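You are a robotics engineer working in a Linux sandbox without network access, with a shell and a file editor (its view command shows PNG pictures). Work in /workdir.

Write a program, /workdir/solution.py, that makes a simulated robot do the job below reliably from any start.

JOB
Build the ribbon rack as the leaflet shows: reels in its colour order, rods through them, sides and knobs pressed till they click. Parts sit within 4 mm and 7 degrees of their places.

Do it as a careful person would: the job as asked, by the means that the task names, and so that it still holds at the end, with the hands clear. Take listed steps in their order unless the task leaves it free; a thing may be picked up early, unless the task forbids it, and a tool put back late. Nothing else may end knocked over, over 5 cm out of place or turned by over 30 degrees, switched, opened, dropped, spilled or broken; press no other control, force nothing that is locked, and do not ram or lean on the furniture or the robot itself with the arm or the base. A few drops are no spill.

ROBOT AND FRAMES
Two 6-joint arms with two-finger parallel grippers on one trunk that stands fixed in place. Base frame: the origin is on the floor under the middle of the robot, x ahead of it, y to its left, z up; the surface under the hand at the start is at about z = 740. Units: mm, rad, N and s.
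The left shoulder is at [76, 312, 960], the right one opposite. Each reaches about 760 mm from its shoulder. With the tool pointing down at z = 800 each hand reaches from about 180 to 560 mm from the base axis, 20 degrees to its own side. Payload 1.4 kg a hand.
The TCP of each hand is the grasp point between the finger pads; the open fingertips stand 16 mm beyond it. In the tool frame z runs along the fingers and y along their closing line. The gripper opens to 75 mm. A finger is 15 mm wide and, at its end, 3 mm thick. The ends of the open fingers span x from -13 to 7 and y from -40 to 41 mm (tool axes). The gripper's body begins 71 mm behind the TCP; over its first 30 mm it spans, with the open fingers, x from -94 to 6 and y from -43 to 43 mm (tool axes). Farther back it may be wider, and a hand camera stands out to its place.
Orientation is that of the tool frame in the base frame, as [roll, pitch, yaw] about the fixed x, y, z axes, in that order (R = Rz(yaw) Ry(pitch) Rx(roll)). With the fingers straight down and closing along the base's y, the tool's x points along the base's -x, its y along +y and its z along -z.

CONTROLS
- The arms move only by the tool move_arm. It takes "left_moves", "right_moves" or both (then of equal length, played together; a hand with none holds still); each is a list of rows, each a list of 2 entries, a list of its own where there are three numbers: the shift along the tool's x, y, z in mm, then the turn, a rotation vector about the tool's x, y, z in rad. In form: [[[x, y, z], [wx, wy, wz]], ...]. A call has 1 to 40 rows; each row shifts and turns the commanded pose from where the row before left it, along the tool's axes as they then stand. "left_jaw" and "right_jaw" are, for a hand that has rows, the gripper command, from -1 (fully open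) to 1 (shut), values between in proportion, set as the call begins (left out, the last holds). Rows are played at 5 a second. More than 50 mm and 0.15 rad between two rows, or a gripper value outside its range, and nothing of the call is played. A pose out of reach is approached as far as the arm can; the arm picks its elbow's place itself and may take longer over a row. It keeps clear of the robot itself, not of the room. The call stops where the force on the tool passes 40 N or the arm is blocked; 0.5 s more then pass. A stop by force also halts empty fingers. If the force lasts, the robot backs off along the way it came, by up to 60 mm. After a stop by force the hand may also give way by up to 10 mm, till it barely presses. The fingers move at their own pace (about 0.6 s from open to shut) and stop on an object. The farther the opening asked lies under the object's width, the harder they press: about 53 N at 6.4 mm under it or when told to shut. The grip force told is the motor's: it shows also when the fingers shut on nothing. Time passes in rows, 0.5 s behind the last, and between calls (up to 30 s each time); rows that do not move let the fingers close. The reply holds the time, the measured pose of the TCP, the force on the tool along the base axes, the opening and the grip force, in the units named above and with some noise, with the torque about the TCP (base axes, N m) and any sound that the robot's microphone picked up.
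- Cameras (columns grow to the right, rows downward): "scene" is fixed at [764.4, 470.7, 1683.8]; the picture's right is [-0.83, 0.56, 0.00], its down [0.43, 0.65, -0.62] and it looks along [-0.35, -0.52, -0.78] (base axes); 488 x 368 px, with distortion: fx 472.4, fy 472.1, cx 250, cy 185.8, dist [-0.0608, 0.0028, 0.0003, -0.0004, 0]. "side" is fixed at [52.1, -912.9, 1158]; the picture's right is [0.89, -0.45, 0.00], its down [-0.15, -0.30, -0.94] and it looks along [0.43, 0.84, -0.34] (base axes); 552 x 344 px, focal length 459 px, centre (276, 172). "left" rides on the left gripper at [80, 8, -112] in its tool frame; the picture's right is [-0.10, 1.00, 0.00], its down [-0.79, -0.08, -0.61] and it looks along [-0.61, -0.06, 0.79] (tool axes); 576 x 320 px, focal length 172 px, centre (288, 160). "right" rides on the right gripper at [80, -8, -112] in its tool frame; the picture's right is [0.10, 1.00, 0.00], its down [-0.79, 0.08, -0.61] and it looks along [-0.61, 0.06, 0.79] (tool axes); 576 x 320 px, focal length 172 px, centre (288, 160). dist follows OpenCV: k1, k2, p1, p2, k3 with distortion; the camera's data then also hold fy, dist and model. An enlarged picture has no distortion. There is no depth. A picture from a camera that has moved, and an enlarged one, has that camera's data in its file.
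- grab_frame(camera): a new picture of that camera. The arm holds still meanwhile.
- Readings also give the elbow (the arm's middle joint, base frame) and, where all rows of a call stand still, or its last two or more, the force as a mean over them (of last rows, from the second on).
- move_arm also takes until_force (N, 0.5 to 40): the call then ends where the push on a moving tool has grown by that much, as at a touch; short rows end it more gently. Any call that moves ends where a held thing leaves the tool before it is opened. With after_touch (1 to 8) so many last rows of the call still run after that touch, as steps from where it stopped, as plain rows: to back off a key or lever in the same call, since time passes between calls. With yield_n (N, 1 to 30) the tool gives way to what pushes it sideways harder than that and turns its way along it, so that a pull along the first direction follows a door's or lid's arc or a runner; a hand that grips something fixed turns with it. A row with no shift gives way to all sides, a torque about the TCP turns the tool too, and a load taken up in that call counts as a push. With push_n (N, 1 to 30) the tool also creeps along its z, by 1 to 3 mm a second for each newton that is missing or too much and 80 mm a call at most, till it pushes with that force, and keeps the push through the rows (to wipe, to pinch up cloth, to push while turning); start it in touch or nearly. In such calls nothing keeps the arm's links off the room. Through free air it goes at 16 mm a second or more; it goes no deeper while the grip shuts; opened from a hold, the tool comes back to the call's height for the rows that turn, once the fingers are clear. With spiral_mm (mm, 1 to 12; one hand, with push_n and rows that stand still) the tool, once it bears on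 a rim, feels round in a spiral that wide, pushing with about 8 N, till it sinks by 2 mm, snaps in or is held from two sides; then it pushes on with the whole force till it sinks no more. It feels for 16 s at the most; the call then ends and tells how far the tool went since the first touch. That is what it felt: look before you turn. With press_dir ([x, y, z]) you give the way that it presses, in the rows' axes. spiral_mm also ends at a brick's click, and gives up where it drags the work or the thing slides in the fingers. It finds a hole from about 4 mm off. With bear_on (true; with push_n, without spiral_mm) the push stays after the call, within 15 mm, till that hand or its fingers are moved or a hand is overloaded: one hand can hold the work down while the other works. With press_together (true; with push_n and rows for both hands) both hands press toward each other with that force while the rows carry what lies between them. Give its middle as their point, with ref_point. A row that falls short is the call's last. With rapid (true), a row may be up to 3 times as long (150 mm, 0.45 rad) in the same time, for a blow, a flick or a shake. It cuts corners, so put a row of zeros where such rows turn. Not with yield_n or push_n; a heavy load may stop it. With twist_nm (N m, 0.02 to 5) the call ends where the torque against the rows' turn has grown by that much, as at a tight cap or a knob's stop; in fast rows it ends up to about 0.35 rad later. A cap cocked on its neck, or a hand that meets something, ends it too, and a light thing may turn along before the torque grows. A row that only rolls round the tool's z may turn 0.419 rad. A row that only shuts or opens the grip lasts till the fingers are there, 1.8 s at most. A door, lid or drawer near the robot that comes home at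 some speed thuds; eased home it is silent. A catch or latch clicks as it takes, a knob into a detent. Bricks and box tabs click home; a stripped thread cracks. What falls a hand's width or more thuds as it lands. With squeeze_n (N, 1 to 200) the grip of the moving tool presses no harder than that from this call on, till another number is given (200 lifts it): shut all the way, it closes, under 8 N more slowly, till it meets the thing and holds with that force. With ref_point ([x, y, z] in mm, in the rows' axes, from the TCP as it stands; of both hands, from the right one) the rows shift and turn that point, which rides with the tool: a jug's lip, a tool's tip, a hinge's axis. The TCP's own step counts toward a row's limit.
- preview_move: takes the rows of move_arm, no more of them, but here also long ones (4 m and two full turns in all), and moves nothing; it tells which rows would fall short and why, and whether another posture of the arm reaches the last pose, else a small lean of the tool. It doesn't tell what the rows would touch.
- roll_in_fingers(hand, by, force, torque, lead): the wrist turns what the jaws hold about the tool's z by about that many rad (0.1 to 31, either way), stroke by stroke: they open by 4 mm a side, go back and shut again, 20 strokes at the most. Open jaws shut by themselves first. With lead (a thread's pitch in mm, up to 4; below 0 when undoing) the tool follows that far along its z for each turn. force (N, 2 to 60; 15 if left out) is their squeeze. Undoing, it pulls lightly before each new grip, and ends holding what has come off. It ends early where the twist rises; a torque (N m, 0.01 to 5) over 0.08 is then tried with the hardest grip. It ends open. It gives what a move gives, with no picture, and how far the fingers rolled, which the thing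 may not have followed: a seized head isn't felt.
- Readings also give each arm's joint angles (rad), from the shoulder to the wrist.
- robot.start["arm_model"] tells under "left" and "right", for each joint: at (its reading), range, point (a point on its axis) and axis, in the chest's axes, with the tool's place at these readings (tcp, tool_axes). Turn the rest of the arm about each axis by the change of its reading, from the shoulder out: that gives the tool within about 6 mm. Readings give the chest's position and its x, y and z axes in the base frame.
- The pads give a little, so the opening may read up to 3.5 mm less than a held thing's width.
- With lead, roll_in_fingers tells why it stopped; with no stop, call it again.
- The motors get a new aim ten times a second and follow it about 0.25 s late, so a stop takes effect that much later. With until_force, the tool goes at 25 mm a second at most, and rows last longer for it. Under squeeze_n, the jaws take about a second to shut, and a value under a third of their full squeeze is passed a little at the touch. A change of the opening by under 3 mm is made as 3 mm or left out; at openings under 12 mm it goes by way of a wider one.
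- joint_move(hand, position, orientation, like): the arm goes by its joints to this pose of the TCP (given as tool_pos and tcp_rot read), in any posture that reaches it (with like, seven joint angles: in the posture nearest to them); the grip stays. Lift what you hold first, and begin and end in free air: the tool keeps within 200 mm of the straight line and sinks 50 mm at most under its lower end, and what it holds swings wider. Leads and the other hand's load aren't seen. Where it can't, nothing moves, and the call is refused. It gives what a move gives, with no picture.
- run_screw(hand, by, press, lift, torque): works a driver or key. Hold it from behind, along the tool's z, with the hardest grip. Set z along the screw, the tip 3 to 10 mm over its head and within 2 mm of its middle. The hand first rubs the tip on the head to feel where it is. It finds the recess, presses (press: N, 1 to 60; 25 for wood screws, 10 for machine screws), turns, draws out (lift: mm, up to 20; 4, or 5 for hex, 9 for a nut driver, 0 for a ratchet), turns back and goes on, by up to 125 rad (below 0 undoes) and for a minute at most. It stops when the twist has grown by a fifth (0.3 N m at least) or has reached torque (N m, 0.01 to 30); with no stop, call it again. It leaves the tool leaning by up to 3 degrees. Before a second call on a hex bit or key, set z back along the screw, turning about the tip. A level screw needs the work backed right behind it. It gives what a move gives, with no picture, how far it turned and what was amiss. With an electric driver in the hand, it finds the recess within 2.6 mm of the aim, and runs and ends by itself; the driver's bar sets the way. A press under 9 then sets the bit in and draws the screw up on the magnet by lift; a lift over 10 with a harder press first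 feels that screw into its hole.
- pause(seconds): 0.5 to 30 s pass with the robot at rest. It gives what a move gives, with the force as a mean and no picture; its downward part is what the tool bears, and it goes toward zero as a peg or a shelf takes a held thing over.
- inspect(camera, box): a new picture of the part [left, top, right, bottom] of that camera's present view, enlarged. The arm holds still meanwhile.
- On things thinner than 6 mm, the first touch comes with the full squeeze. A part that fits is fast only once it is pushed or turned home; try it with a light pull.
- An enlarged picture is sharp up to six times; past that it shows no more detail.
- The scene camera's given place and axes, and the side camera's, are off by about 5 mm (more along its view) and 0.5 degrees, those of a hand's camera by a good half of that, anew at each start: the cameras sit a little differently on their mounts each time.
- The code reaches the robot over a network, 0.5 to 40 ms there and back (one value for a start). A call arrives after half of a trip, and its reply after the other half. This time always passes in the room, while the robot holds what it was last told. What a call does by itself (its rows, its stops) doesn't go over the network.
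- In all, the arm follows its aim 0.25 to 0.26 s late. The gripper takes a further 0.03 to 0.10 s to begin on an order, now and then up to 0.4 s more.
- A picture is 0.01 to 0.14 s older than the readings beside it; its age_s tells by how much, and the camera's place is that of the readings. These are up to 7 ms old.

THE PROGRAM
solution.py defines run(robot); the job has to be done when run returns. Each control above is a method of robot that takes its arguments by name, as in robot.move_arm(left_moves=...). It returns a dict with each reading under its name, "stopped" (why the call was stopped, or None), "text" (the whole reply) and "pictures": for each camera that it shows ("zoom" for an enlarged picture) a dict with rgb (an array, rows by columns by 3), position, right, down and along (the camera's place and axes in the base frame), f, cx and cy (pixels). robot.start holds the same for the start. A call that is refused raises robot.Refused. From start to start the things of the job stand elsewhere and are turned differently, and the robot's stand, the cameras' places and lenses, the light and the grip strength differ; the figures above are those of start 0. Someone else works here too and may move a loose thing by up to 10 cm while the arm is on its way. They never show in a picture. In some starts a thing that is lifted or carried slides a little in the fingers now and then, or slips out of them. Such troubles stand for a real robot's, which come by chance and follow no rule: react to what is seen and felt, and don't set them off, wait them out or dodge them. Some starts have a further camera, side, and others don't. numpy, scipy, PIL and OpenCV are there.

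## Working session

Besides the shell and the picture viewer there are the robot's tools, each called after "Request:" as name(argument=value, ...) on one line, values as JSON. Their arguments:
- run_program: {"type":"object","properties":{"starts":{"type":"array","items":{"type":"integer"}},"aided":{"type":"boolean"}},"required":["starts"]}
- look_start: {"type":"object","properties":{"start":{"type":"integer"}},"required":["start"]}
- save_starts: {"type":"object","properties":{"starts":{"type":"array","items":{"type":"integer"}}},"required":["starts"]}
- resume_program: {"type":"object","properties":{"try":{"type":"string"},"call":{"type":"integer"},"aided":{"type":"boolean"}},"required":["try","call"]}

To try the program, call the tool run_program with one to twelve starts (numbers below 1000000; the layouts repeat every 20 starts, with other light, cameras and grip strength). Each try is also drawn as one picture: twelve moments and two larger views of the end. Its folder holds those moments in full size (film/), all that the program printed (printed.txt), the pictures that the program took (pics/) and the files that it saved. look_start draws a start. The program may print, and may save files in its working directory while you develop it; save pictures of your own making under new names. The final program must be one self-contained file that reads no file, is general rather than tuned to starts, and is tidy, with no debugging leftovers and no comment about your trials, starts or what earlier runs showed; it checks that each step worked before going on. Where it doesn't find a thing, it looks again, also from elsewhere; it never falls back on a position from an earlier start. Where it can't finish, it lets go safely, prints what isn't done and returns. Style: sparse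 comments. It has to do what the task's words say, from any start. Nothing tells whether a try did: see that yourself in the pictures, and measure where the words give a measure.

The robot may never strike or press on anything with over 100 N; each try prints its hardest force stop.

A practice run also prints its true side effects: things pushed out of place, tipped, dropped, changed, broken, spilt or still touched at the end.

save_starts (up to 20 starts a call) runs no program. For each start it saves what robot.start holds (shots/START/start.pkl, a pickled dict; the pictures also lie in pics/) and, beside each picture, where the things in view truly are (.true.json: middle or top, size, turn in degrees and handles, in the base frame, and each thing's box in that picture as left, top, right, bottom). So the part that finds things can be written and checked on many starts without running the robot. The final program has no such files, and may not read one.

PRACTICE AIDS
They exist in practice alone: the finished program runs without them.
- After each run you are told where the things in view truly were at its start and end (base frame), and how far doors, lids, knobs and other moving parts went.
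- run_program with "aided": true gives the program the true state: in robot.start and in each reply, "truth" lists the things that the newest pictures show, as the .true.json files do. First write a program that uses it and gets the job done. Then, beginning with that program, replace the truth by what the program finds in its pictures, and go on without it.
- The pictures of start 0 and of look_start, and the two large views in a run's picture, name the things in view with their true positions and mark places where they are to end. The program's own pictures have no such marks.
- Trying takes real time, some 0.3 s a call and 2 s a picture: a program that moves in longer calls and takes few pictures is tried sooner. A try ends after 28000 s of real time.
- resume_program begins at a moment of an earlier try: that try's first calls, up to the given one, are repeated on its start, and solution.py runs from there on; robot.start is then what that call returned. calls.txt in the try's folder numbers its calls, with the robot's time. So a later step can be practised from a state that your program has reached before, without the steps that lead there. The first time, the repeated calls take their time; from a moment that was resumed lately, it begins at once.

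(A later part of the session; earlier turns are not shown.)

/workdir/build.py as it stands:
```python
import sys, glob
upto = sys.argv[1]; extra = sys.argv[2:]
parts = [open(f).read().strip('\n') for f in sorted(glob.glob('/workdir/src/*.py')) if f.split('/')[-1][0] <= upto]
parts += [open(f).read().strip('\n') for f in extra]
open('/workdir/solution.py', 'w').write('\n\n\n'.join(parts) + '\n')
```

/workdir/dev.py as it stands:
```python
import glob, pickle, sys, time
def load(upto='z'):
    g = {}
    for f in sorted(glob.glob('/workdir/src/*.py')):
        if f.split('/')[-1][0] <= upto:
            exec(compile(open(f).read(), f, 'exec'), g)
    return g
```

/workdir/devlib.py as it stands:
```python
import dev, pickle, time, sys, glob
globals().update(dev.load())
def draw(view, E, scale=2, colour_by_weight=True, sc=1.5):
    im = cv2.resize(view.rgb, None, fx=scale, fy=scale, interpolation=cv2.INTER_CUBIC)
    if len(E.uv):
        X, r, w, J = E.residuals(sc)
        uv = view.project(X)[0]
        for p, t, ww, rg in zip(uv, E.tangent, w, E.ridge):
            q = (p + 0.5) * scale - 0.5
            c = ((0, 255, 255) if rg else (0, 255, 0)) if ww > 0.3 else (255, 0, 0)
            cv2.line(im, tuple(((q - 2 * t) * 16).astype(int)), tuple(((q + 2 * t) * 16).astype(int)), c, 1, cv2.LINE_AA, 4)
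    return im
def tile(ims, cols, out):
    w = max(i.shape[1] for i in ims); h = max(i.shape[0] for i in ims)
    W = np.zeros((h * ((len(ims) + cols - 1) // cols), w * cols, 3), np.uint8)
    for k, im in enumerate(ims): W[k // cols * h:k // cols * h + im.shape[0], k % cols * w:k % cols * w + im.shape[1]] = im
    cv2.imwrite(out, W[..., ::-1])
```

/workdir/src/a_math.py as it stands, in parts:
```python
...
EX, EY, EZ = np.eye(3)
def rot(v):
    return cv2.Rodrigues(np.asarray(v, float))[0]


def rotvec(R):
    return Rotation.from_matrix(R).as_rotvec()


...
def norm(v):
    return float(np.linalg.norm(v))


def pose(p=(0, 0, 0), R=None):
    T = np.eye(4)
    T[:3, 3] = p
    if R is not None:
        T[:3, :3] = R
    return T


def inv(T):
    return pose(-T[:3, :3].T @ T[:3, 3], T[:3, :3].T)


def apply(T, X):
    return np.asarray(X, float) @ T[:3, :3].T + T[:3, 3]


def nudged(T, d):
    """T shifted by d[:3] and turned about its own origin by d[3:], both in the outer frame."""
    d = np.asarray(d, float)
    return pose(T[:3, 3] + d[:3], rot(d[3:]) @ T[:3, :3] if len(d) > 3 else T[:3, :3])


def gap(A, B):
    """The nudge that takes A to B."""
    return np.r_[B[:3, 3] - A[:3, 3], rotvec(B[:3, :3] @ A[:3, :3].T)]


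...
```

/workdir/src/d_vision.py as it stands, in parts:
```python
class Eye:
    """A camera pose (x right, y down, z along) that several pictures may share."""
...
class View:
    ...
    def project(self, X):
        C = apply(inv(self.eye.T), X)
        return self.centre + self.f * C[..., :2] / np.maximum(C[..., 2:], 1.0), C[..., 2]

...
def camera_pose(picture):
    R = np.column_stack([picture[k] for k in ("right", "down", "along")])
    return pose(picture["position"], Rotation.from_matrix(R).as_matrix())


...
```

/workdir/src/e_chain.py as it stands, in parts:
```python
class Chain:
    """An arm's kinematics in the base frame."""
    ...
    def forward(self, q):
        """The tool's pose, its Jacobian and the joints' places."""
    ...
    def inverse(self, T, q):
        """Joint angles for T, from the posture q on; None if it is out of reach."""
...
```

View /workdir/v/a.png

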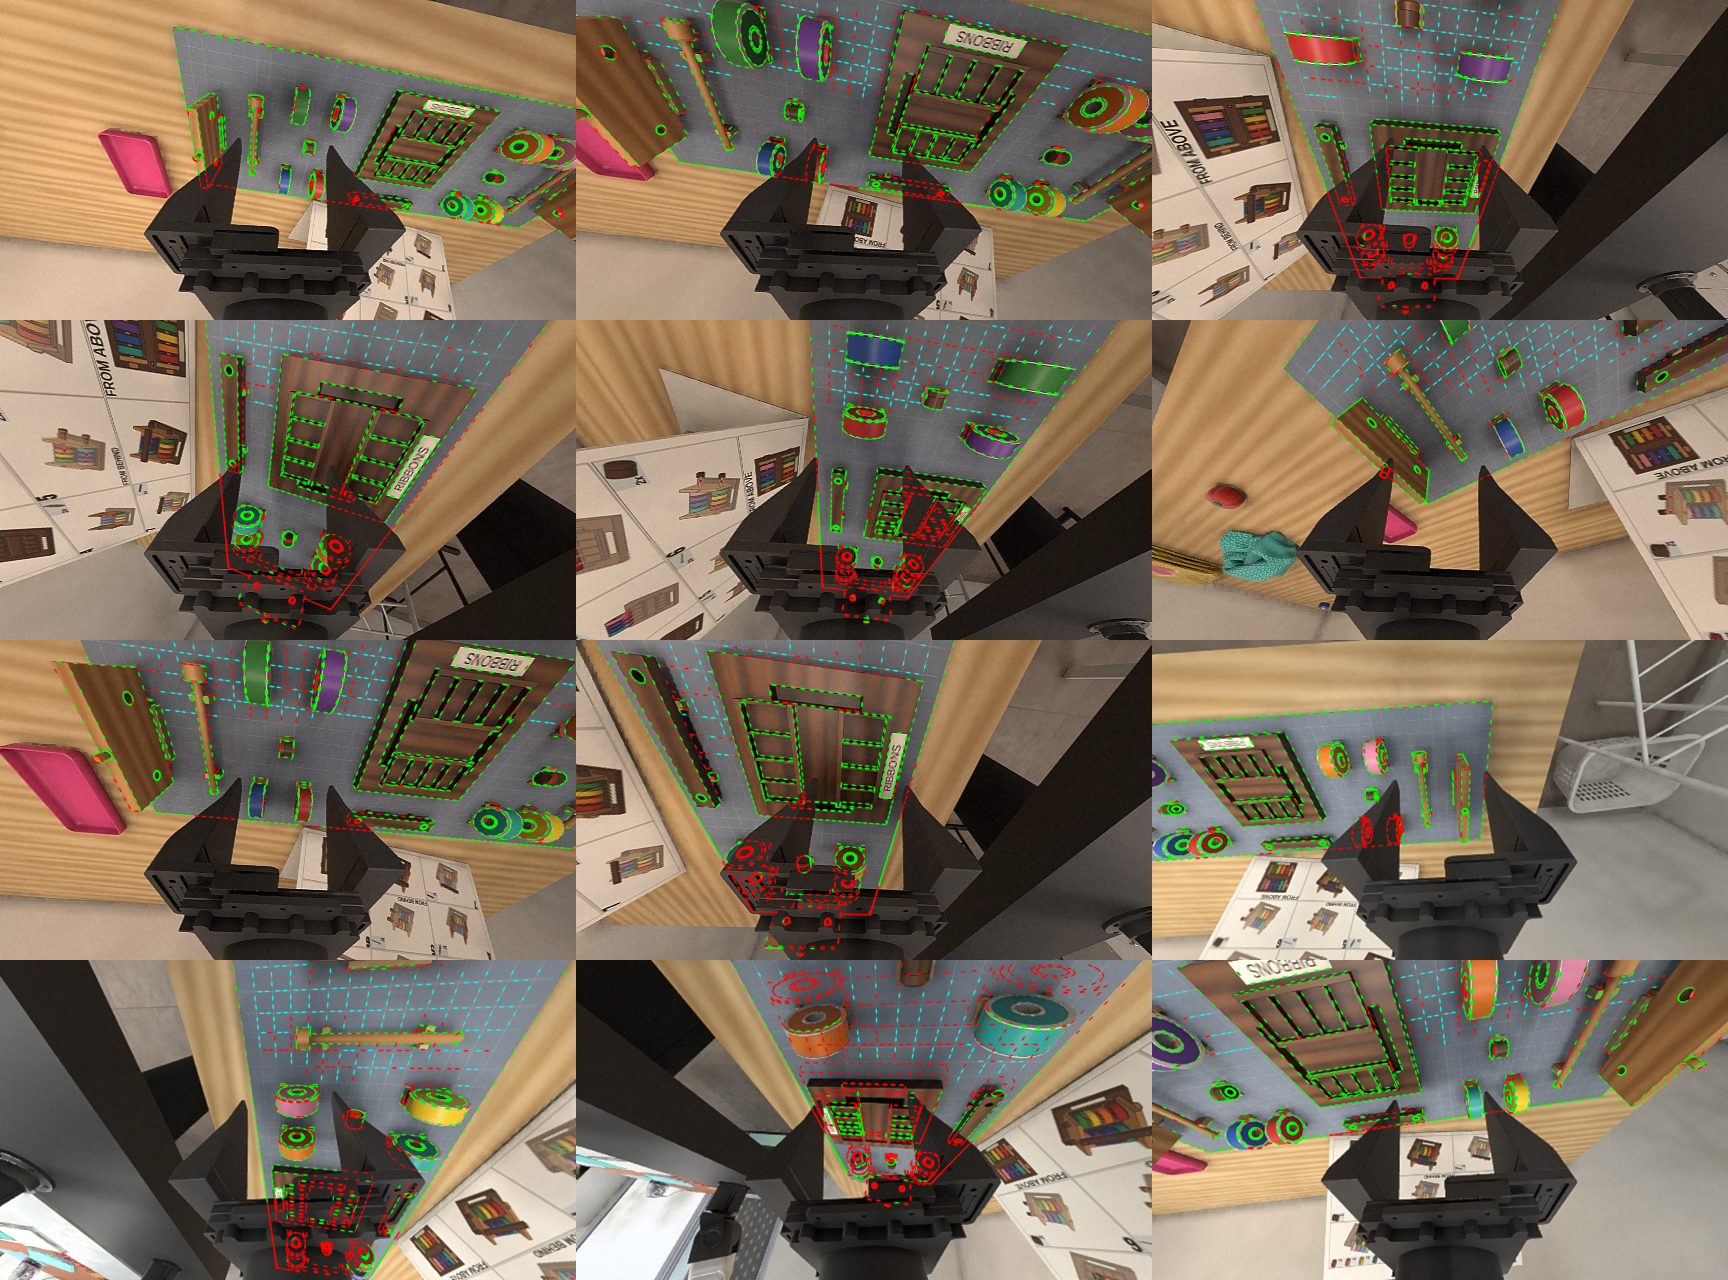

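```bash
cd /workdir; python3 t4.py 005_start8 >/dev/null; cat > t5.py <<'EOF'
from devlib import *
np.set_printoptions(suppress=True, linewidth=220, precision=0, floatmode='fixed')
start, K, out = pickle.load(open(f'runs/{sys.argv[1]}/poses.pkl', 'rb'))
chest = pose((0, 0, 960))
ch = {h: Chain(start['arm_model'][h], chest) for h in ('left', 'right')}
prev = None
f = lambda v: ' '.join(f'{x:5.0f}' for x in v)
for tag, h, c, tool, true, r, mount, C in out:
    q = np.array(r[h + '_joint angles'])[ch[h].used]
    e = gap(ch[h].forward(q)[0], K @ tool)
    q = ch[h].inverse(K @ tool, q)
    qc = ch[h].inverse(K @ c, q); qt = ch[h].inverse(K @ true, q)
    if qc is None or qt is None: print('none'); continue
    print(tag[0], h[0], 'q', f(q*1000), '|dq', f((q - prev) * 1000) if prev is not None else ' '*35, '|cmd-q', f((qc - q) * 1000), '|true-q', f((qt - q) * 1000), f'{norm(e[:3]):.1f}', f(r[h+'_wrist_force']))
    prev = q
EOF
python3 t5.py 005_start1; python3 t5.py 005_start8 | grep ^b
```

```text
b r q  -262   303  1668  1194  1581  -278 |dq                                     |cmd-q     5    23   -25   -22   -11    20 |true-q    19   -13    24   -11    33   -36 0.1    -8     1    -1
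b r q  -128   334  1842   972  1578  -140 |dq   135    30   174  -222    -3   138 |cmd-q    11    20    11   -37    -8    24 |true-q    20    -6    13    -4    35   -34 0.3     0    -1     3
b r q   151   476  1656   975  1576   131 |dq   278   143  -187     3    -2   271 |cmd-q     5    28   -24    30    -5    25 |true-q    22    -2    10   -14    40   -31 0.4    -9    -2    -2
b r q   258   481  1693   987  1575  -748 |dq   107     4    38    12    -1  -879 |cmd-q     9   -25    13    -8    -4   -33 |true-q    15    -3    14   -12    40   -30 0.4     8     2    -1
b r q   286   414  1793   969  1574 -1241 |dq    29   -67   100   -19    -1  -493 |cmd-q    13   -27    13   -21    -3   -31 |true-q    11    -2    13   -12    40   -35 0.3     9     2    -0
b r q   535   508  1611   991  1570 -1054 |dq   248    94  -183    23    -3   186 |cmd-q     8    27   -24    30     1    27 |true-q    12    -6    21   -24    44   -43 0.5    -8    -6    -1
b r q   548   468  1776   658  1726 -1037 |dq    13   -39   166  -334   156    17 |cmd-q    11   -30    12   -43    27    -2 |true-q    13     6    10    -9    46   -40 0.3    10     5    -1
b r q   434   342  1953   430  1456 -1039 |dq  -115  -126   177  -227  -270    -1 |cmd-q    -8   -36    19   -33   -37    -8 |true-q    20     6    10   -11    52   -39 0.2     8     6    -2
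b r q    90   688  1312  1088  1544 -1458 |dq  -344   346  -641   658    88  -419 |cmd-q    -1    24   -14    44    27   -24 |true-q    16    -0     8   -15    32   -37 0.4   -10    -2    -1
b r q    -3   580  1546   716  1547   -42 |dq   -93  -107   234  -372     4  1416 |cmd-q    -9   -38    25   -37    19    31 |true-q    27    -1    15    -9    38   -36 0.5    11     1    -0
b r q  -407   677  1251  1173  1559   352 |dq  -404    97  -295   457    12   394 |cmd-q    -3    25   -18    33    12    23 |true-q    27    -4    13   -12    28   -33 0.3   -11     5    -2
b r q  -459   640  1376  1169  1560  1069 |dq   -51   -38   124    -4     1   717 |cmd-q   -11   -35    16   -25    10    33 |true-q    25    14    -9     7    20   -37 0.4    11    -3     1
b r q  -100   635  1381  1159  1557   -62 |dq   358    -5     5   -11    -3 -1131 |cmd-q     5   -26     6   -12    14   -33 |true-q    20    -3    15   -10    32   -27 0.4    10    -2     0
b r q   396   577  1428  1136  1554   373 |dq   496   -57    47   -23    -3   435 |cmd-q     1    12   -10    -2    16    23 |true-q    22     3     4    -7    40   -34 0.6    -6    -4    -2
b r q   601   473  1839   867  1556  -937 |dq   205  -105   411  -268     2 -1311 |cmd-q     8   -26    12   -22    15   -25 |true-q    12     2    12   -14    44   -36 0.4     8     4    -2
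s r q   601   472  1839   867  1557  -946 |dq     0    -1     1    -1     1    -9 |cmd-q     7   -26    11   -21    14   -16 |true-q    12     1    13   -14    44   -37 0.4     6     4    -2
s r q   601   472  1839   868  1556  -948 |dq    -0     0    -1     1    -1    -2 |cmd-q     9   -25    10   -22    14   -13 |true-q    12     1    13   -14    44   -37 0.4     6     4    -2
s r q   601   472  1839   868  1556  -947 |dq     0    -0    -0     0    -0     0 |cmd-q     9   -24     9   -22    14   -12 |true-q    12     1    13   -14    44   -37 0.6     5     2    -2
s r q   602   472  1839   868  1556  -947 |dq     1     0    -0     0    -0     1 |cmd-q    11   -22     6   -21    14   -11 |true-q    11     1    12   -14    44   -38 0.2     4     1    -2
s r q   610   473  1838   868  1556  -946 |dq     8     0    -0    -0    -0     1 |cmd-q     8   -19     1   -19    14    -7 |true-q    12     2    12   -14    45   -38 0.5     4     1    -2
s r q   614   473  1839   867  1556  -944 |dq     5     0     0    -1    -0     2 |cmd-q     8   -16    -6   -16    14    -4 |true-q    12     1    13   -14    44   -38 0.4     1    -2    -2
s r q   614   473  1839   867  1556  -946 |dq     0     0    -0     0     0    -2 |cmd-q     6   -18    -3   -17    14    -4 |true-q    12     1    13   -14    45   -38 0.4     1     0    -2
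s r q   614   473  1838   868  1556  -947 |dq    -0     0    -1     1     0    -0 |cmd-q     3   -20     1   -18    14    -6 |true-q    13     1    13   -14    45   -37 0.4     2     0    -0
s r q   612   473  1837   869  1556  -947 |dq    -2     0    -1     1     0    -0 |cmd-q     1   -23     8   -21    15   -11 |true-q    14     1    14   -15    45   -38 0.3     3     2    -2
s r q   609   472  1838   868  1556  -947 |dq    -3    -1     1    -0     0    -1 |cmd-q    -1   -26    12   -23    15   -15 |true-q    17     1    12   -14    45   -36 0.4     5     4    -1
s r q   608   472  1838   868  1556  -949 |dq    -1     0    -0     0     0    -1 |cmd-q    -4   -30    18   -25    15   -18 |true-q    18     1    12   -14    45   -36 0.5     5     4    -0
s r q   608   472  1838   868  1556  -951 |dq    -0    -0     0    -0     0    -2 |cmd-q    -5   -27    14   -24    15   -17 |true-q    18     0    14   -14    44   -37 0.5     3     4    -1
s r q   608   473  1836   870  1557  -952 |dq     1     1    -2     1     1    -1 |cmd-q    -9   -23     7   -22    14   -19 |true-q    18     0    14   -15    45   -37 0.5     2     3    -2
s r q   608   473  1836   870  1557  -955 |dq    -0     0    -0     0     0    -2 |cmd-q   -12   -17    -1   -19    14   -20 |true-q    18    -0    14   -15    44   -37 0.5    -2     0    -3
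s r q   608   473  1836   870  1557  -955 |dq    -0     0    -1     1     0    -0 |cmd-q    -9   -23     8   -23    14   -17 |true-q    19    -0    14   -15    45   -37 0.3     0     1    -2
s r q   609   472  1837   869  1559  -954 |dq     1    -1     1    -2     1     1 |cmd-q    -7   -27    15   -24    13   -14 |true-q    18     1    14   -14    45   -37 0.6     4     4    -2
s r q   608   471  1838   868  1557  -955 |dq    -1    -1     1    -1    -2    -1 |cmd-q    -3   -31    23   -26    14   -10 |true-q    18     1    13   -14    45   -38 0.4     6     5    -1
s r q   608   470  1838   869  1557  -955 |dq     0    -1    -0     1    -0     0 |cmd-q    -3   -34    19   -20    14   -11 |true-q    18     2    13   -15    46   -36 0.6     6     5    -3
s r q   609   468  1837   870  1558  -954 |dq     1    -2    -1     1     1     1 |cmd-q    -4   -35    16   -14    13   -12 |true-q    17     1    15   -17    45   -37 0.6     6     4    -2
s r q   609   465  1839   868  1558  -953 |dq     0    -3     2    -2    -0     0 |cmd-q    -4   -36    11    -5    13   -12 |true-q    17     0    14   -17    44   -38 0.7     6     3    -3
s r q   610   465  1838   868  1558  -953 |dq     1     0    -1     0    -0     0 |cmd-q    -5   -33    15   -13    13   -12 |true-q    16     0    14   -16    44   -38 0.4     4     4    -2
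s r q   610   466  1838   869  1558  -954 |dq    -1     0    -0     0     0    -1 |cmd-q    -4   -29    19   -20    13   -11 |true-q    17     0    14   -15    44   -38 0.5     5     3    -1
s r q   610   465  1839   867  1558  -954 |dq     0    -0     1    -1     1     0 |cmd-q    -4   -25    21   -25    13   -11 |true-q    16    -0    14   -15    43   -39 0.4     6     4    -1
b r q  -399   282  1602  1224  1571  -424 |dq -1009  -183  -237   357    13   530 |cmd-q   -10    25   -13    22     0    14 |true-q    22   -16    28   -19    30   -36 0.5    -6     4    -3
b l q   335   263  1689  1188  1581   353 |dq   735   -19    87   -36    10   777 |cmd-q    -6    12    22   -32   -10   -24 |true-q   -26   102  -121   134    -5    -1 0.5     0    -1     2
b l q   542   517  1591  1054  1579   521 |dq   207   254   -97  -134    -2   168 |cmd-q     5    16    -4   -33    -9    25 |true-q   -46    97  -130   152    -2   -24 0.6    -7     6    -2
b l q   700   534  1632  1020  1580  -834 |dq   158    17    41   -34     1 -1355 |cmd-q     5   -38    13   -20    -9   -32 |true-q   -59    89  -107   145   -12   -27 0.6     7    -5    -1
b l q   474   884   968  1083  1296 -1052 |dq  -225   350  -664    63  -285  -218 |cmd-q    -1    22   -30    49   -34   -19 |true-q   -34   153  -223   235   -13   -13 0.4   -13     6    -2
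b l q   738   745  1291   863  1266  -808 |dq   263  -139   323  -221   -29   244 |cmd-q     4   -49    34   -47   -12    28 |true-q   -25   170  -260   232   -36     2 0.4     9    -8    -1
b l q   816   811  1160   718  1184  -673 |dq    78    66  -131  -145   -82   135 |cmd-q     2     3    10   -33   -17    18 |true-q   -14   211  -352   287   -14     5 0.5    -4     5     1
b l q   816   732  1152   977  1802   745 |dq     0   -80    -8   259   617  1418 |cmd-q    -4    14    -4    25    21    36 |true-q   -44    95  -127   148   -17   -33 0.5    -7     8    -2
b l q   159   592  1314  1205  1597   185 |dq  -657  -140   162   227  -205  -560 |cmd-q    -4    17    -9    22   -26   -30 |true-q   -17   118  -176   163   -10    11 0.2    -8     2    -1
b l q   373   321  1775   703  1697   323 |dq   214  -271   461  -502   100   137 |cmd-q     2   -32    11   -45    30    21 |true-q   -34    97  -105   130   -24   -16 0.5     8    -2     0
b r q  -235   493  1403  1265  1578  -253 |dq                                     |cmd-q    10    24   -34   -10    -7    27 |true-q    -2    54   -85    86     7   -20 0.4   -11     2    -4
b r q  -110   509  1577  1055  1574  -129 |dq   126    15   174  -210    -3   124 |cmd-q     8    23    14   -36    -4    28 |true-q    -6    52   -87   100    11   -25 0.1     1    -0     4
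b r q   134   662  1356  1095  1568   107 |dq   243   153  -221    40    -6   236 |cmd-q     5    34   -32    26     3    31 |true-q   -13    52   -85    79    17   -33 0.3   -12    -1    -1
b r q   229   665  1403  1099  1569  -781 |dq    96     4    47     4     1  -888 |cmd-q     6   -28    19   -16     2   -31 |true-q   -11    67  -103    95    17   -10 0.8    11     3     0
b r q   257   601  1521  1059  1568 -1271 |dq    27   -65   118   -40    -1  -490 |cmd-q     6   -40    24   -23     3   -38 |true-q    -9    72  -109    99    17    -1 0.1    11     3    -1
b r q   483   682  1327  1108  1563 -1110 |dq   227    81  -194    48    -5   161 |cmd-q     1    24   -20    21     8    23 |true-q   -20    66  -105    87    22   -38 0.7   -12    -6    -1
b r q   492   630  1520   741  1713 -1097 |dq     9   -51   193  -367   150    13 |cmd-q     5   -40    33   -53    22    -3 |true-q   -14    61   -92   116    13   -28 0.4    11     5    -1
b r q   382   504  1718   511  1432 -1100 |dq  -110  -127   198  -230  -281    -3 |cmd-q    -7   -37    23   -35   -36     7 |true-q    -5    61   -90   107    37   -28 0.2    11     5    -1
b r q    81   937   887  1273  1550 -1464 |dq  -301   433  -831   762   119  -364 |cmd-q    -2    30   -45    60    20   -27 |true-q     8   116  -217   129    -2     1 0.6   -15    -2    -4
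b r q    -4   784  1222   835  1551   -43 |dq   -85  -153   334  -437     1  1422 |cmd-q    -6   -40    19   -27    16    33 |true-q     3    68  -108   109     8   -37 0.9    14     0     0
b r q  -368   930   797  1375  1568   394 |dq  -363   146  -425   540    17   436 |cmd-q    -2    24   -11    26     3    22 |true-q    15    89  -157   113     3   -15 0.6   -16     6    -4
b r q  -412   854  1017  1314  1569  1120 |dq   -44   -76   220   -61     1   726 |cmd-q    -8   -44    30   -29     2    30 |true-q    17    67  -103   108     1   -19 0.6    14    -6     1
b r q   -90   847   989  1302  1562   -49 |dq   322    -8   -27   -12    -7 -1169 |cmd-q     5    -6     4     6     9   -37 |true-q    -5    83  -140   115     9     1 0.6     8    -1     2
b r q   354   804  1089  1273  1555   331 |dq   444   -43    99   -29    -7   380 |cmd-q     1    -8   -19     2    15    24 |true-q   -22    66  -104    98    21   -43 0.4    -7    -3    -3
b r q   530   631  1595   959  1559  -995 |dq   177  -173   507  -314     3 -1326 |cmd-q     7   -40    27   -31    13   -38 |true-q   -20    63   -92    91    24    -9 0.3     9     5    -2
b r q  -352   469  1350  1299  1578  -381 |dq  -888  -148  -258   352    18   642 |cmd-q    -8    25   -26    24    -7    21 |true-q    12    60   -83    70     3   -18 0.6   -10     4    -3
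b l q   290   434  1495  1243  1567   309 |dq   642   -35   144   -56   -11   690 |cmd-q    -2    25   -38   -17     4   -21 |true-q    28   -87   101   -75    14    32 0.6   -10     2    -3
b l q   485   684  1334  1143  1564   469 |dq   195   250  -160   -99    -2   160 |cmd-q     2    20   -24   -16     6    18 |true-q    21   -70   105   -96    16    15 0.6    -9     5    -0
b l q   621   683  1389  1115  1563  -905 |dq   136    -1    54   -29    -1 -1374 |cmd-q     8   -37    18   -26     8   -37 |true-q    16   -62    97   -90    15    39 0.2    11    -7     0
b l q   696   861  1089   972  1290  -858 |dq    75   178  -299  -143  -273    47 |cmd-q   -22    22   -94     7   -56     9 |true-q    11   -93   170  -127    28    -1 0.5     9    -8    -1
b l q   770   933   944   874  1202  -734 |dq    74    72  -145   -98   -88   124 |cmd-q   -21    92  -163    16   -65    12 |true-q    14   -83   152  -117    36    -1 0.6   -10    11    -2
b l q   772   866   928  1080  1817   699 |dq     2   -66   -16   205   614  1433 |cmd-q   -32    75  -128    57   -13    10 |true-q    34   -70   125  -118    21     6 0.7   -10    10    -4
b l q   152   742  1039  1336  1632   174 |dq  -620  -125   111   256  -185  -525 |cmd-q   -13   117  -157    65   -61   -36 |true-q    11   -97   149  -125    15    18 0.4   -11     2    -3
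b l q   353   439  1591   778  1724   292 |dq   201  -303   552  -558    92   118 |cmd-q   -22    24   -47   -59   -15    10 |true-q    14   -63    82   -51     8     8 0.2     9    -2     1
```

```bash
cd /workdir
cat > t6.py <<'EOF'
from devlib import *
np.set_printoptions(suppress=True, linewidth=220, precision=1, floatmode='fixed')
start, K, out = pickle.load(open(f'runs/005_start8/poses.pkl', 'rb'))
for tag, h, c, tool, true, r, mount, C in out:
    if h=='left':
        print(r['t'], r['stopped'], [l for l in r['text'].split('\n') if not l.startswith(('left_','right_','chest','t:'))], gap(c,tool)[:3], gap(tool,true)[:3], np.degrees(gap(tool,true)[3:]))
print(out[0][6].round(4).tolist(), out[-1][6].round(4).tolist())
EOF
python3 t6.py
```

```text
54.1 None ["left joints allow a turn about the tool's z of: [2.443, -1.745]"] [-13.4   1.6   0.9] [-9.2 -5.8  2.3] [-0.2 -3.5  0.2]
55.6 None ["left joints allow a turn about the tool's z of: [2.618, -1.571]"] [-8.1  4.9  3.3] [-4.8 -4.4 -0.1] [-0.8 -3.5 -0.4]
59.3 None ["left joints allow a turn about the tool's z of: [1.047, -3.142]"] [-4.5  4.0 -9.5] [-5.2 -2.0  0.4] [-1.1 -3.1  1.3]
60.9 None ['left hand out of reach, approached as far as the arm can: row 5 (row 5: joint 4 at its end (1 is at the shoulder); short by 18.0 mm and 0.035 rad)', "left joints allow a turn about the tool's z of: [0.0, 0.0]"] [-11.8   3.9   3.5] [ 15.8 -10.2  30.7] [-2.8 -7.8  0.2]
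62.4 None ["left joints allow a turn about the tool's z of: [1.222, -2.967]"] [-17.4  12.0 -16.5] [-6.7  4.6  0.2] [-0.7 -3.2 -0.3]
63.6 None ["left joints allow a turn about the tool's z of: [1.222, -2.793]"] [-19.4  17.6  -3.6] [-4.2  1.7  2.2] [-0.6 -3.3 -0.0]
67.3 None ["left joints allow a turn about the tool's z of: [2.793, -1.222]"] [-17.2  -2.9   2.5] [ -7.5 -11.8   2.3] [-1.9 -3.3 -1.3]
69.9 None ["left joints allow a turn about the tool's z of: [2.269, -1.92]"] [-14.2   5.0  10.7] [-2.2 -2.5  1.3] [ 0.1 -4.3  0.5]
71.5 None ["left joints allow a turn about the tool's z of: [2.443, -1.745]"] [-27.0   2.8  -6.7] [-9.6 -1.4  3.3] [-0.4 -1.9 -0.2]
[[0.0968, -0.7869, -0.6094, 80.8042], [0.9953, 0.077, 0.0587, -7.6988], [0.0008, -0.6123, 0.7907, -111.5157], [0.0, 0.0, 0.0, 1.0]] [[-0.0978, -0.7864, -0.6099, 79.8686], [0.9952, -0.0774, -0.0598, 6.8247], [-0.0002, -0.6128, 0.7902, -111.6516], [0.0, 0.0, 0.0, 1.0]]
```

```bash
cd /workdir; cat > t6.py <<'EOF'
from devlib import *
np.set_printoptions(suppress=True, linewidth=220, precision=2, floatmode='fixed')
for run in ('005_start1','005_start8'):
  start, K, out = pickle.load(open(f'runs/{run}/poses.pkl', 'rb'))
  ch = {h: Chain(start['arm_model'][h], pose((0,0,960))) for h in ('left', 'right')}
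  D=[];TA=[];Q=[]
  for tag, h, c, tool, true, r, mount, C in out:
    if h=='left': continue
    q = np.array(r[h + '_joint angles'])[ch[h].used]
    q = ch[h].inverse(K @ tool, q); qc = ch[h].inverse(K @ c, q)
    J = ch[h].forward(q)[1]
    tau = J.T @ np.r_[np.array(r[h+'_wrist_force'])/1000, r[h+'_moment']]
    D.append(qc-q); TA.append(tau); Q.append(q)
  D=np.array(D);TA=np.array(TA)
  for j in range(6):
    A=np.c_[D[:,j],np.ones(len(D))]; x=np.linalg.lstsq(A,TA[:,j],rcond=None)[0]
    print(run,j,'kp',x,'res',np.std(A@x-TA[:,j]).round(3), 'mrad',(np.std(A@x-TA[:,j])/abs(x[0])*1000).round(1), 'range', TA[:,j].min().round(2), TA[:,j].max().round(2))
EOF
python3 t6.py
cat > t7.py <<'EOF'
from devlib import *
np.set_printoptions(suppress=True, linewidth=220, precision=1, floatmode='fixed')
def sk(v): return np.cross(np.eye(3), v)
for run,hand,skip in (('005_start1','right',()),('005_start8','right',()),('005_start1','left',(4,5)),('005_start8','left',(3,))):
  start, K, out = pickle.load(open(f'runs/{run}/poses.pkl', 'rb'))
  ch = Chain(start['arm_model'][hand], pose((0,0,960)))
  rows=[o for o in out if o[1]==hand and o[0]=='big']; rows=[o for i,o in enumerate(rows) if i not in skip]
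  F={k:[] for k in ('joint','tool','base','play','load')}; Y=[]
  for tag, h, c, tool, true, r, mount, C in rows:
    q = np.array(r[h + '_joint angles'])[ch.used]
    T,J,pts = ch.forward(q); R=T[:3,:3]
    tau = J.T @ np.r_[np.array(r[h+'_wrist_force'])/1000, r[h+'_moment']]
    Y.append(gap(tool,true))
    F['joint'].append(J*0.05); F['tool'].append(np.block([[R*3,0*R],[0*R,R*.01]]))
    F['base'].append(np.block([[np.eye(3)*3,-sk(T[:3,3]-pts[0])*.01],[0*R,np.eye(3)*.01]]))
    F['play'].append(J*np.tanh(tau/np.array([.4,1,1,.2,.15,.15]))*.004)
    com=T[:3,3]-100*R[:,2]-45*R[:,0]
    g=np.array([np.cross(J[3:,i],com-pts[i])[2] for i in range(6)])/400
    F['load'].append(J*g*.01)
  S=np.array([1,1,1,200,200,200.]); Y=np.array(Y)*S
  for use in (('joint',),('joint','tool'),('joint','tool','play'),('joint','tool','play','load'),('joint','tool','play','base'),('joint','tool','play','load','base')):
    A=np.concatenate([np.array(F[k]) for k in use],2)*S[:,None]
    def sol(m):
        a=A[m].reshape(-1,A.shape[2]); return np.linalg.solve(a.T@a/.3**2+np.eye(a.shape[1]),a.T@Y[m].ravel()/.3**2)
    x=sol(np.arange(len(Y))); loo=np.array([A[i]@sol(np.arange(len(Y))!=i)-Y[i] for i in range(len(Y))])
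    print(run,hand,use,'res',(A@x-Y).std(0),'loo',np.sqrt((loo**2).mean(0)))
  print(x.reshape(-1,6))
EOF
python3 t7.py
```

```text
005_start1 0 kp [-37.58   0.08] res 0.287 mrad 7.6 range -0.75 0.85
005_start1 1 kp [21.37  0.43] res 0.492 mrad 23.0 range -1.06 1.51
005_start1 2 kp [-141.58    0.01] res 0.792 mrad 5.6 range -3.36 3.76
005_start1 3 kp [57.85  0.12] res 0.983 mrad 17.0 range -2.58 2.86
005_start1 4 kp [-3.04 -0.05] res 0.205 mrad 67.4 range -0.55 0.31
005_start1 5 kp [ 1.96 -0.08] res 0.191 mrad 97.8 range -0.43 0.54
005_start8 0 kp [-28.75   0.14] res 0.37 mrad 12.9 range -0.87 0.9
005_start8 1 kp [32.30  0.64] res 0.745 mrad 23.1 range -1.57 3.24
005_start8 2 kp [-124.53    0.13] res 0.819 mrad 6.6 range -4.15 4.77
005_start8 3 kp [80.51  0.02] res 1.154 mrad 14.3 range -3.57 3.85
005_start8 4 kp [-3.45 -0.07] res 0.147 mrad 42.6 range -0.37 0.17
005_start8 5 kp [ 2.62 -0.14] res 0.243 mrad 92.5 range -0.5 0.77
005_start1 right ('joint',) res [1.6 2.5 0.8 1.6 0.9 1.0] loo [1.9 2.7 0.8 1.7 1.1 1.1]
005_start1 right ('joint', 'tool') res [1.2 1.3 0.6 1.2 1.0 1.0] loo [1.5 1.6 0.7 1.5 1.2 1.1]
005_start1 right ('joint', 'tool', 'play') res [0.9 1.2 0.5 1.2 0.6 0.9] loo [1.2 1.7 0.6 1.5 0.9 1.0]
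005_start1 right ('joint', 'tool', 'play', 'load') res [0.8 1.2 0.5 1.2 0.7 0.9] loo [1.1 1.7 0.7 1.5 1.0 1.0]
005_start1 right ('joint', 'tool', 'play', 'base') res [0.7 0.8 0.4 0.7 0.5 0.9] loo [1.0 1.4 0.5 0.9 0.6 1.0]
005_start1 right ('joint', 'tool', 'play', 'load', 'base') res [0.7 0.8 0.4 0.6 0.5 0.9] loo [1.0 1.3 0.5 0.8 0.7 1.0]
[[ 0.3  0.1  0.1 -0.2  0.6 -0.8]
 [ 0.8  0.3  0.9  0.4  0.3 -0.2]
 [ 0.4 -0.4 -0.3 -0.3  0.4 -0.6]
 [ 0.0 -0.7 -1.0 -1.3  0.3 -0.0]
 [ 1.0  0.7  0.3 -0.1 -1.8  0.1]]
005_start8 right ('joint',) res [4.2 6.2 1.6 2.4 2.5 3.0] loo [5.2 6.7 1.8 2.5 2.7 3.2]
005_start8 right ('joint', 'tool') res [3.0 5.6 2.1 2.2 2.6 3.0] loo [4.5 6.7 2.3 2.6 3.2 3.2]
005_start8 right ('joint', 'tool', 'play') res [2.8 5.0 1.7 2.2 1.7 3.1] loo [4.2 6.5 2.1 2.7 2.4 3.4]
005_start8 right ('joint', 'tool', 'play', 'load') res [2.8 5.1 1.3 2.1 1.6 3.1] loo [4.2 6.6 1.7 2.6 2.2 3.4]
005_start8 right ('joint', 'tool', 'play', 'base') res [1.4 1.8 1.4 1.7 1.7 2.8] loo [2.0 2.7 1.9 2.1 2.1 3.2]
005_start8 right ('joint', 'tool', 'play', 'load', 'base') res [1.4 1.6 1.2 1.6 1.8 2.8] loo [2.0 2.4 1.7 2.1 2.4 3.2]
[[ 0.1 -0.3  1.0  0.5  0.1 -0.3]
 [-0.3 -2.0 -0.8  0.3 -0.1  0.2]
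 [ 0.1 -0.6 -0.1 -1.2  1.6 -1.0]
 [ 0.0 -2.4 -0.4 -3.8 -2.4 -0.0]
 [ 6.7 -0.0  0.1 -0.3 -3.5  0.0]]
005_start1 left ('joint',) res [3.5 5.4 2.6 1.5 3.4 1.3] loo [4.5 6.2 3.1 1.9 4.1 1.8]
005_start1 left ('joint', 'tool') res [2.8 5.1 2.7 1.4 2.3 1.1] loo [5.4 7.7 3.2 1.9 4.4 1.4]
005_start1 left ('joint', 'tool', 'play') res [2.4 5.0 1.6 1.4 2.3 1.4] loo [5.7 8.9 2.7 2.7 4.7 2.1]
005_start1 left ('joint', 'tool', 'play', 'load') res [2.1 5.1 1.4 1.6 1.7 1.2] loo [5.5 9.6 2.8 3.1 3.9 2.1]
005_start1 left ('joint', 'tool', 'play', 'base') res [1.6 0.7 1.6 0.7 1.8 1.2] loo [7.1 2.8 3.8 2.8 4.3 1.5]
005_start1 left ('joint', 'tool', 'play', 'load', 'base') res [1.3 0.8 1.4 0.6 1.2 1.1] loo [6.3 3.0 4.3 2.7 3.7 1.4]
[[-0.1 -0.2 -0.5  2.2 -0.1  0.5]
 [-0.2 -1.5 -2.0  1.8 -1.0  0.1]
 [ 0.7  0.0 -1.3  2.0  0.5  1.0]
 [ 0.0 -2.7 -2.2 -6.2 -0.6  0.0]
 [ 8.6  1.9 -1.1  1.3  0.8  0.0]]
005_start8 left ('joint',) res [1.8 4.7 4.0 1.4 2.4 2.7] loo [2.2 5.4 4.6 1.7 3.2 3.1]
005_start8 left ('joint', 'tool') res [1.7 2.9 2.6 1.2 2.5 2.7] loo [2.4 4.1 3.2 1.8 3.2 3.1]
005_start8 left ('joint', 'tool', 'play') res [1.7 2.3 2.6 1.8 2.1 2.7] loo [2.4 4.4 3.9 2.8 3.6 3.6]
005_start8 left ('joint', 'tool', 'play', 'load') res [1.3 2.4 1.5 1.5 2.1 2.7] loo [2.1 4.5 2.6 2.4 3.8 3.7]
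005_start8 left ('joint', 'tool', 'play', 'base') res [1.7 1.5 0.9 1.5 1.5 2.3] loo [3.0 4.0 1.4 2.8 2.7 3.1]
005_start8 left ('joint', 'tool', 'play', 'load', 'base') res [1.7 1.5 1.0 1.4 1.3 2.3] loo [3.0 4.3 1.7 2.7 2.8 3.1]
[[-0.2  0.6  0.6 -2.2 -0.1 -0.1]
 [ 1.0 -1.0 -2.2  0.1  0.3  0.2]
 [-0.2 -2.0  2.2 -2.4  1.3  0.6]
 [ 0.0  1.2 -3.5 -2.5 -2.7 -0.0]
 [-5.0 -0.4  3.0  0.9 -2.3  0.0]]
```

```bash
cd /workdir; cat > x2.py <<'EOF'
import pickle
DOWN = np.diag([-1., 1, -1])
def rp(r, h): return pose(r[h + "_tool_pos"], Rotation.from_euler("xyz", r[h + "_tcp_rot"]).as_matrix())
def run(robot):
    log = []; zs = []
    b = np.array([x for x in robot.start["truth"] if x["name"] == "rack base"][0]["centre"])
    K = pose((b[0] + 4, b[1], 750))
    cmd = {h: rp(robot.start, h) for h in ("left", "right")}
    def strip(r): return {k: v for k, v in r.items() if k not in ("truth",)}
    def go(h, T, tag, pic=True, n=None, **kw):
        d = gap(cmd[h], T); n = n or int(max(norm(d[:3]) / 30, norm(d[3:]) / 0.1)) + 1
        rows = []; A = cmd[h]
        for i in range(1, n + 1):
            Bp = nudged(cmd[h], d * i / n); D = inv(A) @ Bp; A = Bp
            rows.append([D[:3, 3].tolist(), rotvec(D[:3, :3]).tolist()])
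        r = robot.move_arm(**{h + "_moves": rows}, **kw); cmd[h] = T
        g = robot.grab_frame(camera=h) if pic else None
        log.append((tag, h, T, strip(r), g and strip(g)))
        return r
    def P(p, yaw=0, tx=0, ty=0): return K @ pose(p, rot(EX * np.radians(tx)) @ rot(EY * np.radians(ty)) @ rot(EZ * np.radians(yaw)) @ DOWN)
    def zoom(cam, X, rad):
        p = robot.start["pictures"][cam]; v = View(p, Eye(camera_pose(p))); uv, z = v.project(X); s = rad * v.f / z
        a = v.size[0] / v.size[1]
        bx = np.clip([uv[0] - s * a, uv[1] - s, uv[0] + s * a, uv[1] + s], 0, np.r_[v.size, v.size])
        return robot.inspect(camera=cam, box=[int(x) for x in bx])["pictures"]["zoom"]
    h = "right"
    refs = [(c, zoom(c, apply(K, X), 120)) for c in ("scene", "side") for X in ((0, 0, 0), (35, -250, 0), (35, 250, 0))]
    for yaw, jaw in ((0, -1), (-28, -1), (62, -1), (100, -1), (62, 1), (-28, 0), (-100, 0)):
        r = go(h, P((-20, -200, 130), yaw), "big", right_jaw=jaw)
        T = rp(r, h)
        zs.append((len(log) - 1, [(c, zoom(c, apply(T, (-20, 0, -60)), 105)) for c in ("scene", "side")]))
    rng = np.random.default_rng(1)
    for i in range(22):
        go(h, P((rng.uniform(-50, 40), rng.uniform(-300, 0), rng.uniform(100, 150)), rng.uniform(-20, 90), rng.uniform(-10, 20), rng.uniform(-25, -5)), "big", right_jaw=-1)
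    go(h, P((-20, -110, 100), 90), "big", right_jaw=1)
    go(h, P((-20, -110, 45), 90), "big")
    r = go(h, P((-20, -110, -15), 90), "touch", n=12, until_force=5)
    print(r["stopped"], r["text"].split("\n")[8:])
    for d in ((0, 0, 0), (0, 0, -5), (0, 0, -5), (0, 0, -5), (0, 0, 5), (0, 0, 5), (0, 0, 5), (0, 0, 5), (0, 0, 5), (0, 0, 10), (0, 0, 60)):
        r = go(h, nudged(cmd[h], d), "press", n=4)
        print(d, r["stopped"], r["right_tool_pos"], r["right_wrist_force"], r["right_moment"])
    pickle.dump((strip(robot.start), K, log), open("x1.pkl", "wb"))
    pickle.dump((refs, zs), open("zs.pkl", "wb"))
EOF
python3 build.py e x2.py
```

```text
(no output)
```

Request:
run_program(starts=[0], aided=true)

```text
start 0: the program ran to its end; ended at 88 s after 106 calls; force stops 0; side effects: none; picture: runs/006_start0/film.png
truly, at the start (base frame, mm): rod middle [433.0, 165.0, 769.0], turned -90.0 degrees; rod middle [433.0, -445.0, 769.0], turned -90.0 degrees; red ribbon reel middle [513.0, -305.0, 777.0], turned 180.0 degrees; orange ribbon reel middle [353.0, 25.0, 777.0], turned 180.0 degrees; yellow ribbon reel middle [513.0, 95.0, 777.0], turned 180.0 degrees; green ribbon reel middle [353.0, -375.0, 777.0], turned 180.0 degrees; teal ribbon reel middle [513.0, 25.0, 777.0], turned 180.0 degrees; blue ribbon reel middle [513.0, -375.0, 777.0], turned 180.0 degrees; purple ribbon reel middle [353.0, -305.0, 777.0], turned 180.0 degrees; pink ribbon reel middle [353.0, 95.0, 777.0], turned 180.0 degrees; top rail middle [543.0, -140.0, 764.0], turned -90.0 degrees; rack side middle [433.0, 235.0, 798.0], turned -90.0 degrees; rod knob middle [433.0, 60.0, 761.0], turned 0.0 degrees; rack side middle [433.0, -515.0, 798.0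], turned -90.0 degrees; rod knob middle [433.0, -340.0, 761.0], turned 0.0 degrees; rack base middle [394.0, -140.0, 763.0], turned -90.0 degrees
truly, at the end (base frame, mm): rod middle [433.0, 165.0, 769.0], turned -90.0 degrees; rod middle [433.0, -445.0, 769.0], turned -90.0 degrees; red ribbon reel middle [513.0, -305.0, 777.0], turned 180.0 degrees; orange ribbon reel middle [353.0, 25.0, 777.0], turned 180.0 degrees; yellow ribbon reel middle [513.0, 95.0, 777.0], turned 180.0 degrees; green ribbon reel middle [353.0, -375.0, 777.0], turned 180.0 degrees; teal ribbon reel middle [513.0, 25.0, 777.0], turned 180.0 degrees; blue ribbon reel middle [513.0, -375.0, 777.0], turned 180.0 degrees; purple ribbon reel middle [353.0, -305.0, 777.0], turned 180.0 degrees; pink ribbon reel middle [353.0, 95.0, 777.0], turned 180.0 degrees; top rail middle [543.0, -140.0, 764.0], turned -90.0 degrees; rack side middle [433.0, 235.0, 798.0], turned -90.0 degrees; rod knob middle [433.0, 60.0, 761.0], turned 0.0 degrees; rack side middle [433.0, -515.0, 798.0], turned -90.0 degrees; rod knob middle [433.0, -340.0, 761.0], turned 0.0 degrees; rack base middle [394.0, -140.0, 763.0], turned -90.0 degrees
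stopped in row 12 (right hand): the force on the tool changed by as much as was asked; the commanded pose now lies on the row's line, as far along as the tool got ['left_elbow: [94.1, 326.1, 1223.0]', 'right_tool_pos: [415.6, -239.0, 770.5]', 'right_tcp_rot: [2.822, -0.119, 2.892]', 'right_wrist_force: [-0.4, -0.5, 1.5]', 'right_moment: [-0.29, -0.59, -0.19]', 'right_opening: 0.0', 'right_grip_force: 35.0', 'right_joint angles: [-0.012, 0.777, 0.0, 1.682, 0.721, 1.232, 0.25]', 'right_elbow: [264.9, -302.9, 1148.1]', "right joints allow a turn about the tool's z of: [1.745, -2.443]", 'chest position: [-0.2, -0.1, 960.2]', 'chest axes: [[1.0, 0.0, 0.0001], [0.0, 1.0, 0.0], [-0.0001, 0.0, 1.0]]', "stopped in row 12 (right hand): the force on the tool changed by as much as was asked; the commanded pose now lies on the row's line, as far along as the tool got"]
(0, 0, 0) None [415.6, -239.1, 770.6] [1.3, 1.0, 0.0] [-0.14, -0.27, -0.07]
(0, 0, -5) None [415.9, -238.6, 770.4] [1.7, 0.4, 2.4] [-0.09, -0.04, 0.0]
(0, 0, -5) None [416.0, -238.1, 769.8] [0.6, -1.7, 4.0] [-0.17, -0.18, -0.05]
(0, 0, -5) None [416.1, -237.8, 769.5] [-0.3, -1.9, 6.0] [-0.29, -0.34, -0.05]
(0, 0, 5) None [416.2, -237.9, 769.7] [1.6, -1.1, 3.7] [-0.29, -0.37, -0.06]
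(0, 0, 5) None [416.1, -238.1, 770.0] [0.1, -0.9, 2.6] [-0.21, -0.3, -0.06]
(0, 0, 5) None [415.9, -239.1, 770.2] [-0.4, 0.5, 1.3] [-0.09, -0.24, -0.07]
(0, 0, 5) None [415.5, -239.6, 770.6] [0.1, 0.4, -0.3] [-0.02, -0.18, -0.03]
(0, 0, 5) None [415.4, -240.3, 771.4] [2.0, 1.3, -1.2] [0.01, -0.14, -0.07]
(0, 0, 10) None [408.7, -241.6, 773.5] [1.5, 1.6, -4.2] [0.02, -0.12, -0.08]
(0, 0, 60) None [415.2, -261.2, 829.4] [-0.5, 1.5, -4.0] [-0.02, -0.15, -0.11]
```

```bash
cd /workdir; cat > t6.py <<'EOF'
from devlib import *
np.set_printoptions(suppress=True, linewidth=220, precision=1, floatmode='fixed')
def rp(r, h): return pose(r[h + "_tool_pos"], Rotation.from_euler("xyz", r[h + "_tcp_rot"]).as_matrix())
start, K, log = pickle.load(open(f'runs/006_start0/x1.pkl', 'rb'))
for tag, h, T, r, g in log[:12]:
    d=gap(T,rp(r,h))
    print(r['t'], r['stopped'], [l for l in r['text'].split('\n') if not l.startswith(('left_','right_','chest','t:','right joints'))], d[:3], np.degrees(d[3:]), r[h+'_joint angles'])
refs, zs = pickle.load(open('runs/006_start0/zs.pkl','rb'))
tile([z[1][1][1]['rgb'] for z in zs]+[z[1][0][1]['rgb'] for z in zs[:2]], 3, 'v/a.png')
EOF
python3 t6.py
```

```text
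2.2 None [] [-4.9 -2.3  5.2] [0.1 0.6 0.5] [-0.117, 0.398, 0.0, 1.73, 1.026, 1.571, -0.124]
3.8 None [] [-1.6  1.7  5.3] [0.0 0.3 2.2] [-0.159, 0.398, 0.0, 1.728, 1.021, 1.571, 0.291]
7.6 None [] [-5.8 -1.6 -4.8] [ 0.1  2.2 -2.5] [-0.012, 0.347, 0.0, 1.845, 0.988, 1.569, -1.051]
9.6 None [] [-3.0 -1.9 -5.2] [ 0.1  2.0 -2.3] [0.005, 0.253, 0.0, 1.965, 0.958, 1.569, -1.7]
11.8 None [] [-2.0  0.5  1.9] [ 0.1 -0.5  1.4] [-0.002, 0.298, 0.0, 1.876, 0.956, 1.569, -1.108]
16.0 None [] [3.1 0.3 2.7] [-0.3 -1.4  2.2] [-0.161, 0.389, 0.0, 1.744, 0.983, 1.571, 0.288]
19.2 None [] [-5.5  3.7 -5.1] [0.6 2.3 2.5] [-0.255, 0.284, 0.0, 1.927, 0.969, 1.573, 1.449]
21.0 None ['right hand out of reach, approached as far as the arm can: row 6 (row 6: joint 6 at its end (1 is at the shoulder); short by 6.0 mm and 0.087 rad)'] [ -18.2 -160.1   13.3] [-18.5   2.9 146.2] [-0.202, 0.201, 0.0, 2.063, 0.908, 1.513, 2.032]
21.8 None ['right hand out of reach, approached as far as the arm can: row 1 (row 1: joint 6 at its end (1 is at the shoulder); short by 9.0 mm and 0.087 rad)'] [-46.3   2.4  -6.7] [   7.1   25.3 -108.3] [-0.201, 0.195, 0.0, 2.066, 0.904, 1.513, 2.04]
24.3 None ['right hand out of reach, approached as far as the arm can: row 10 (row 10: joint 4 at its end (1 is at the shoulder); short by 14.0 mm and 0.105 rad)'] [ 115.2 -102.0   -3.1] [  13.6   20.3 -114.8] [-0.147, 0.997, 0.0, 0.873, 1.499, 1.473, 1.295]
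26.2 None [] [-18.9 117.9  19.2] [   9.0   22.9 -113.1] [-0.084, 0.122, 0.0, 2.053, 1.025, 1.339, 1.724]
27.9 None [] [  17.2 -126.0  -22.1] [  13.3   19.2 -114.2] [-0.332, 0.738, 0.0, 1.398, 1.208, 1.333, 1.452]
```

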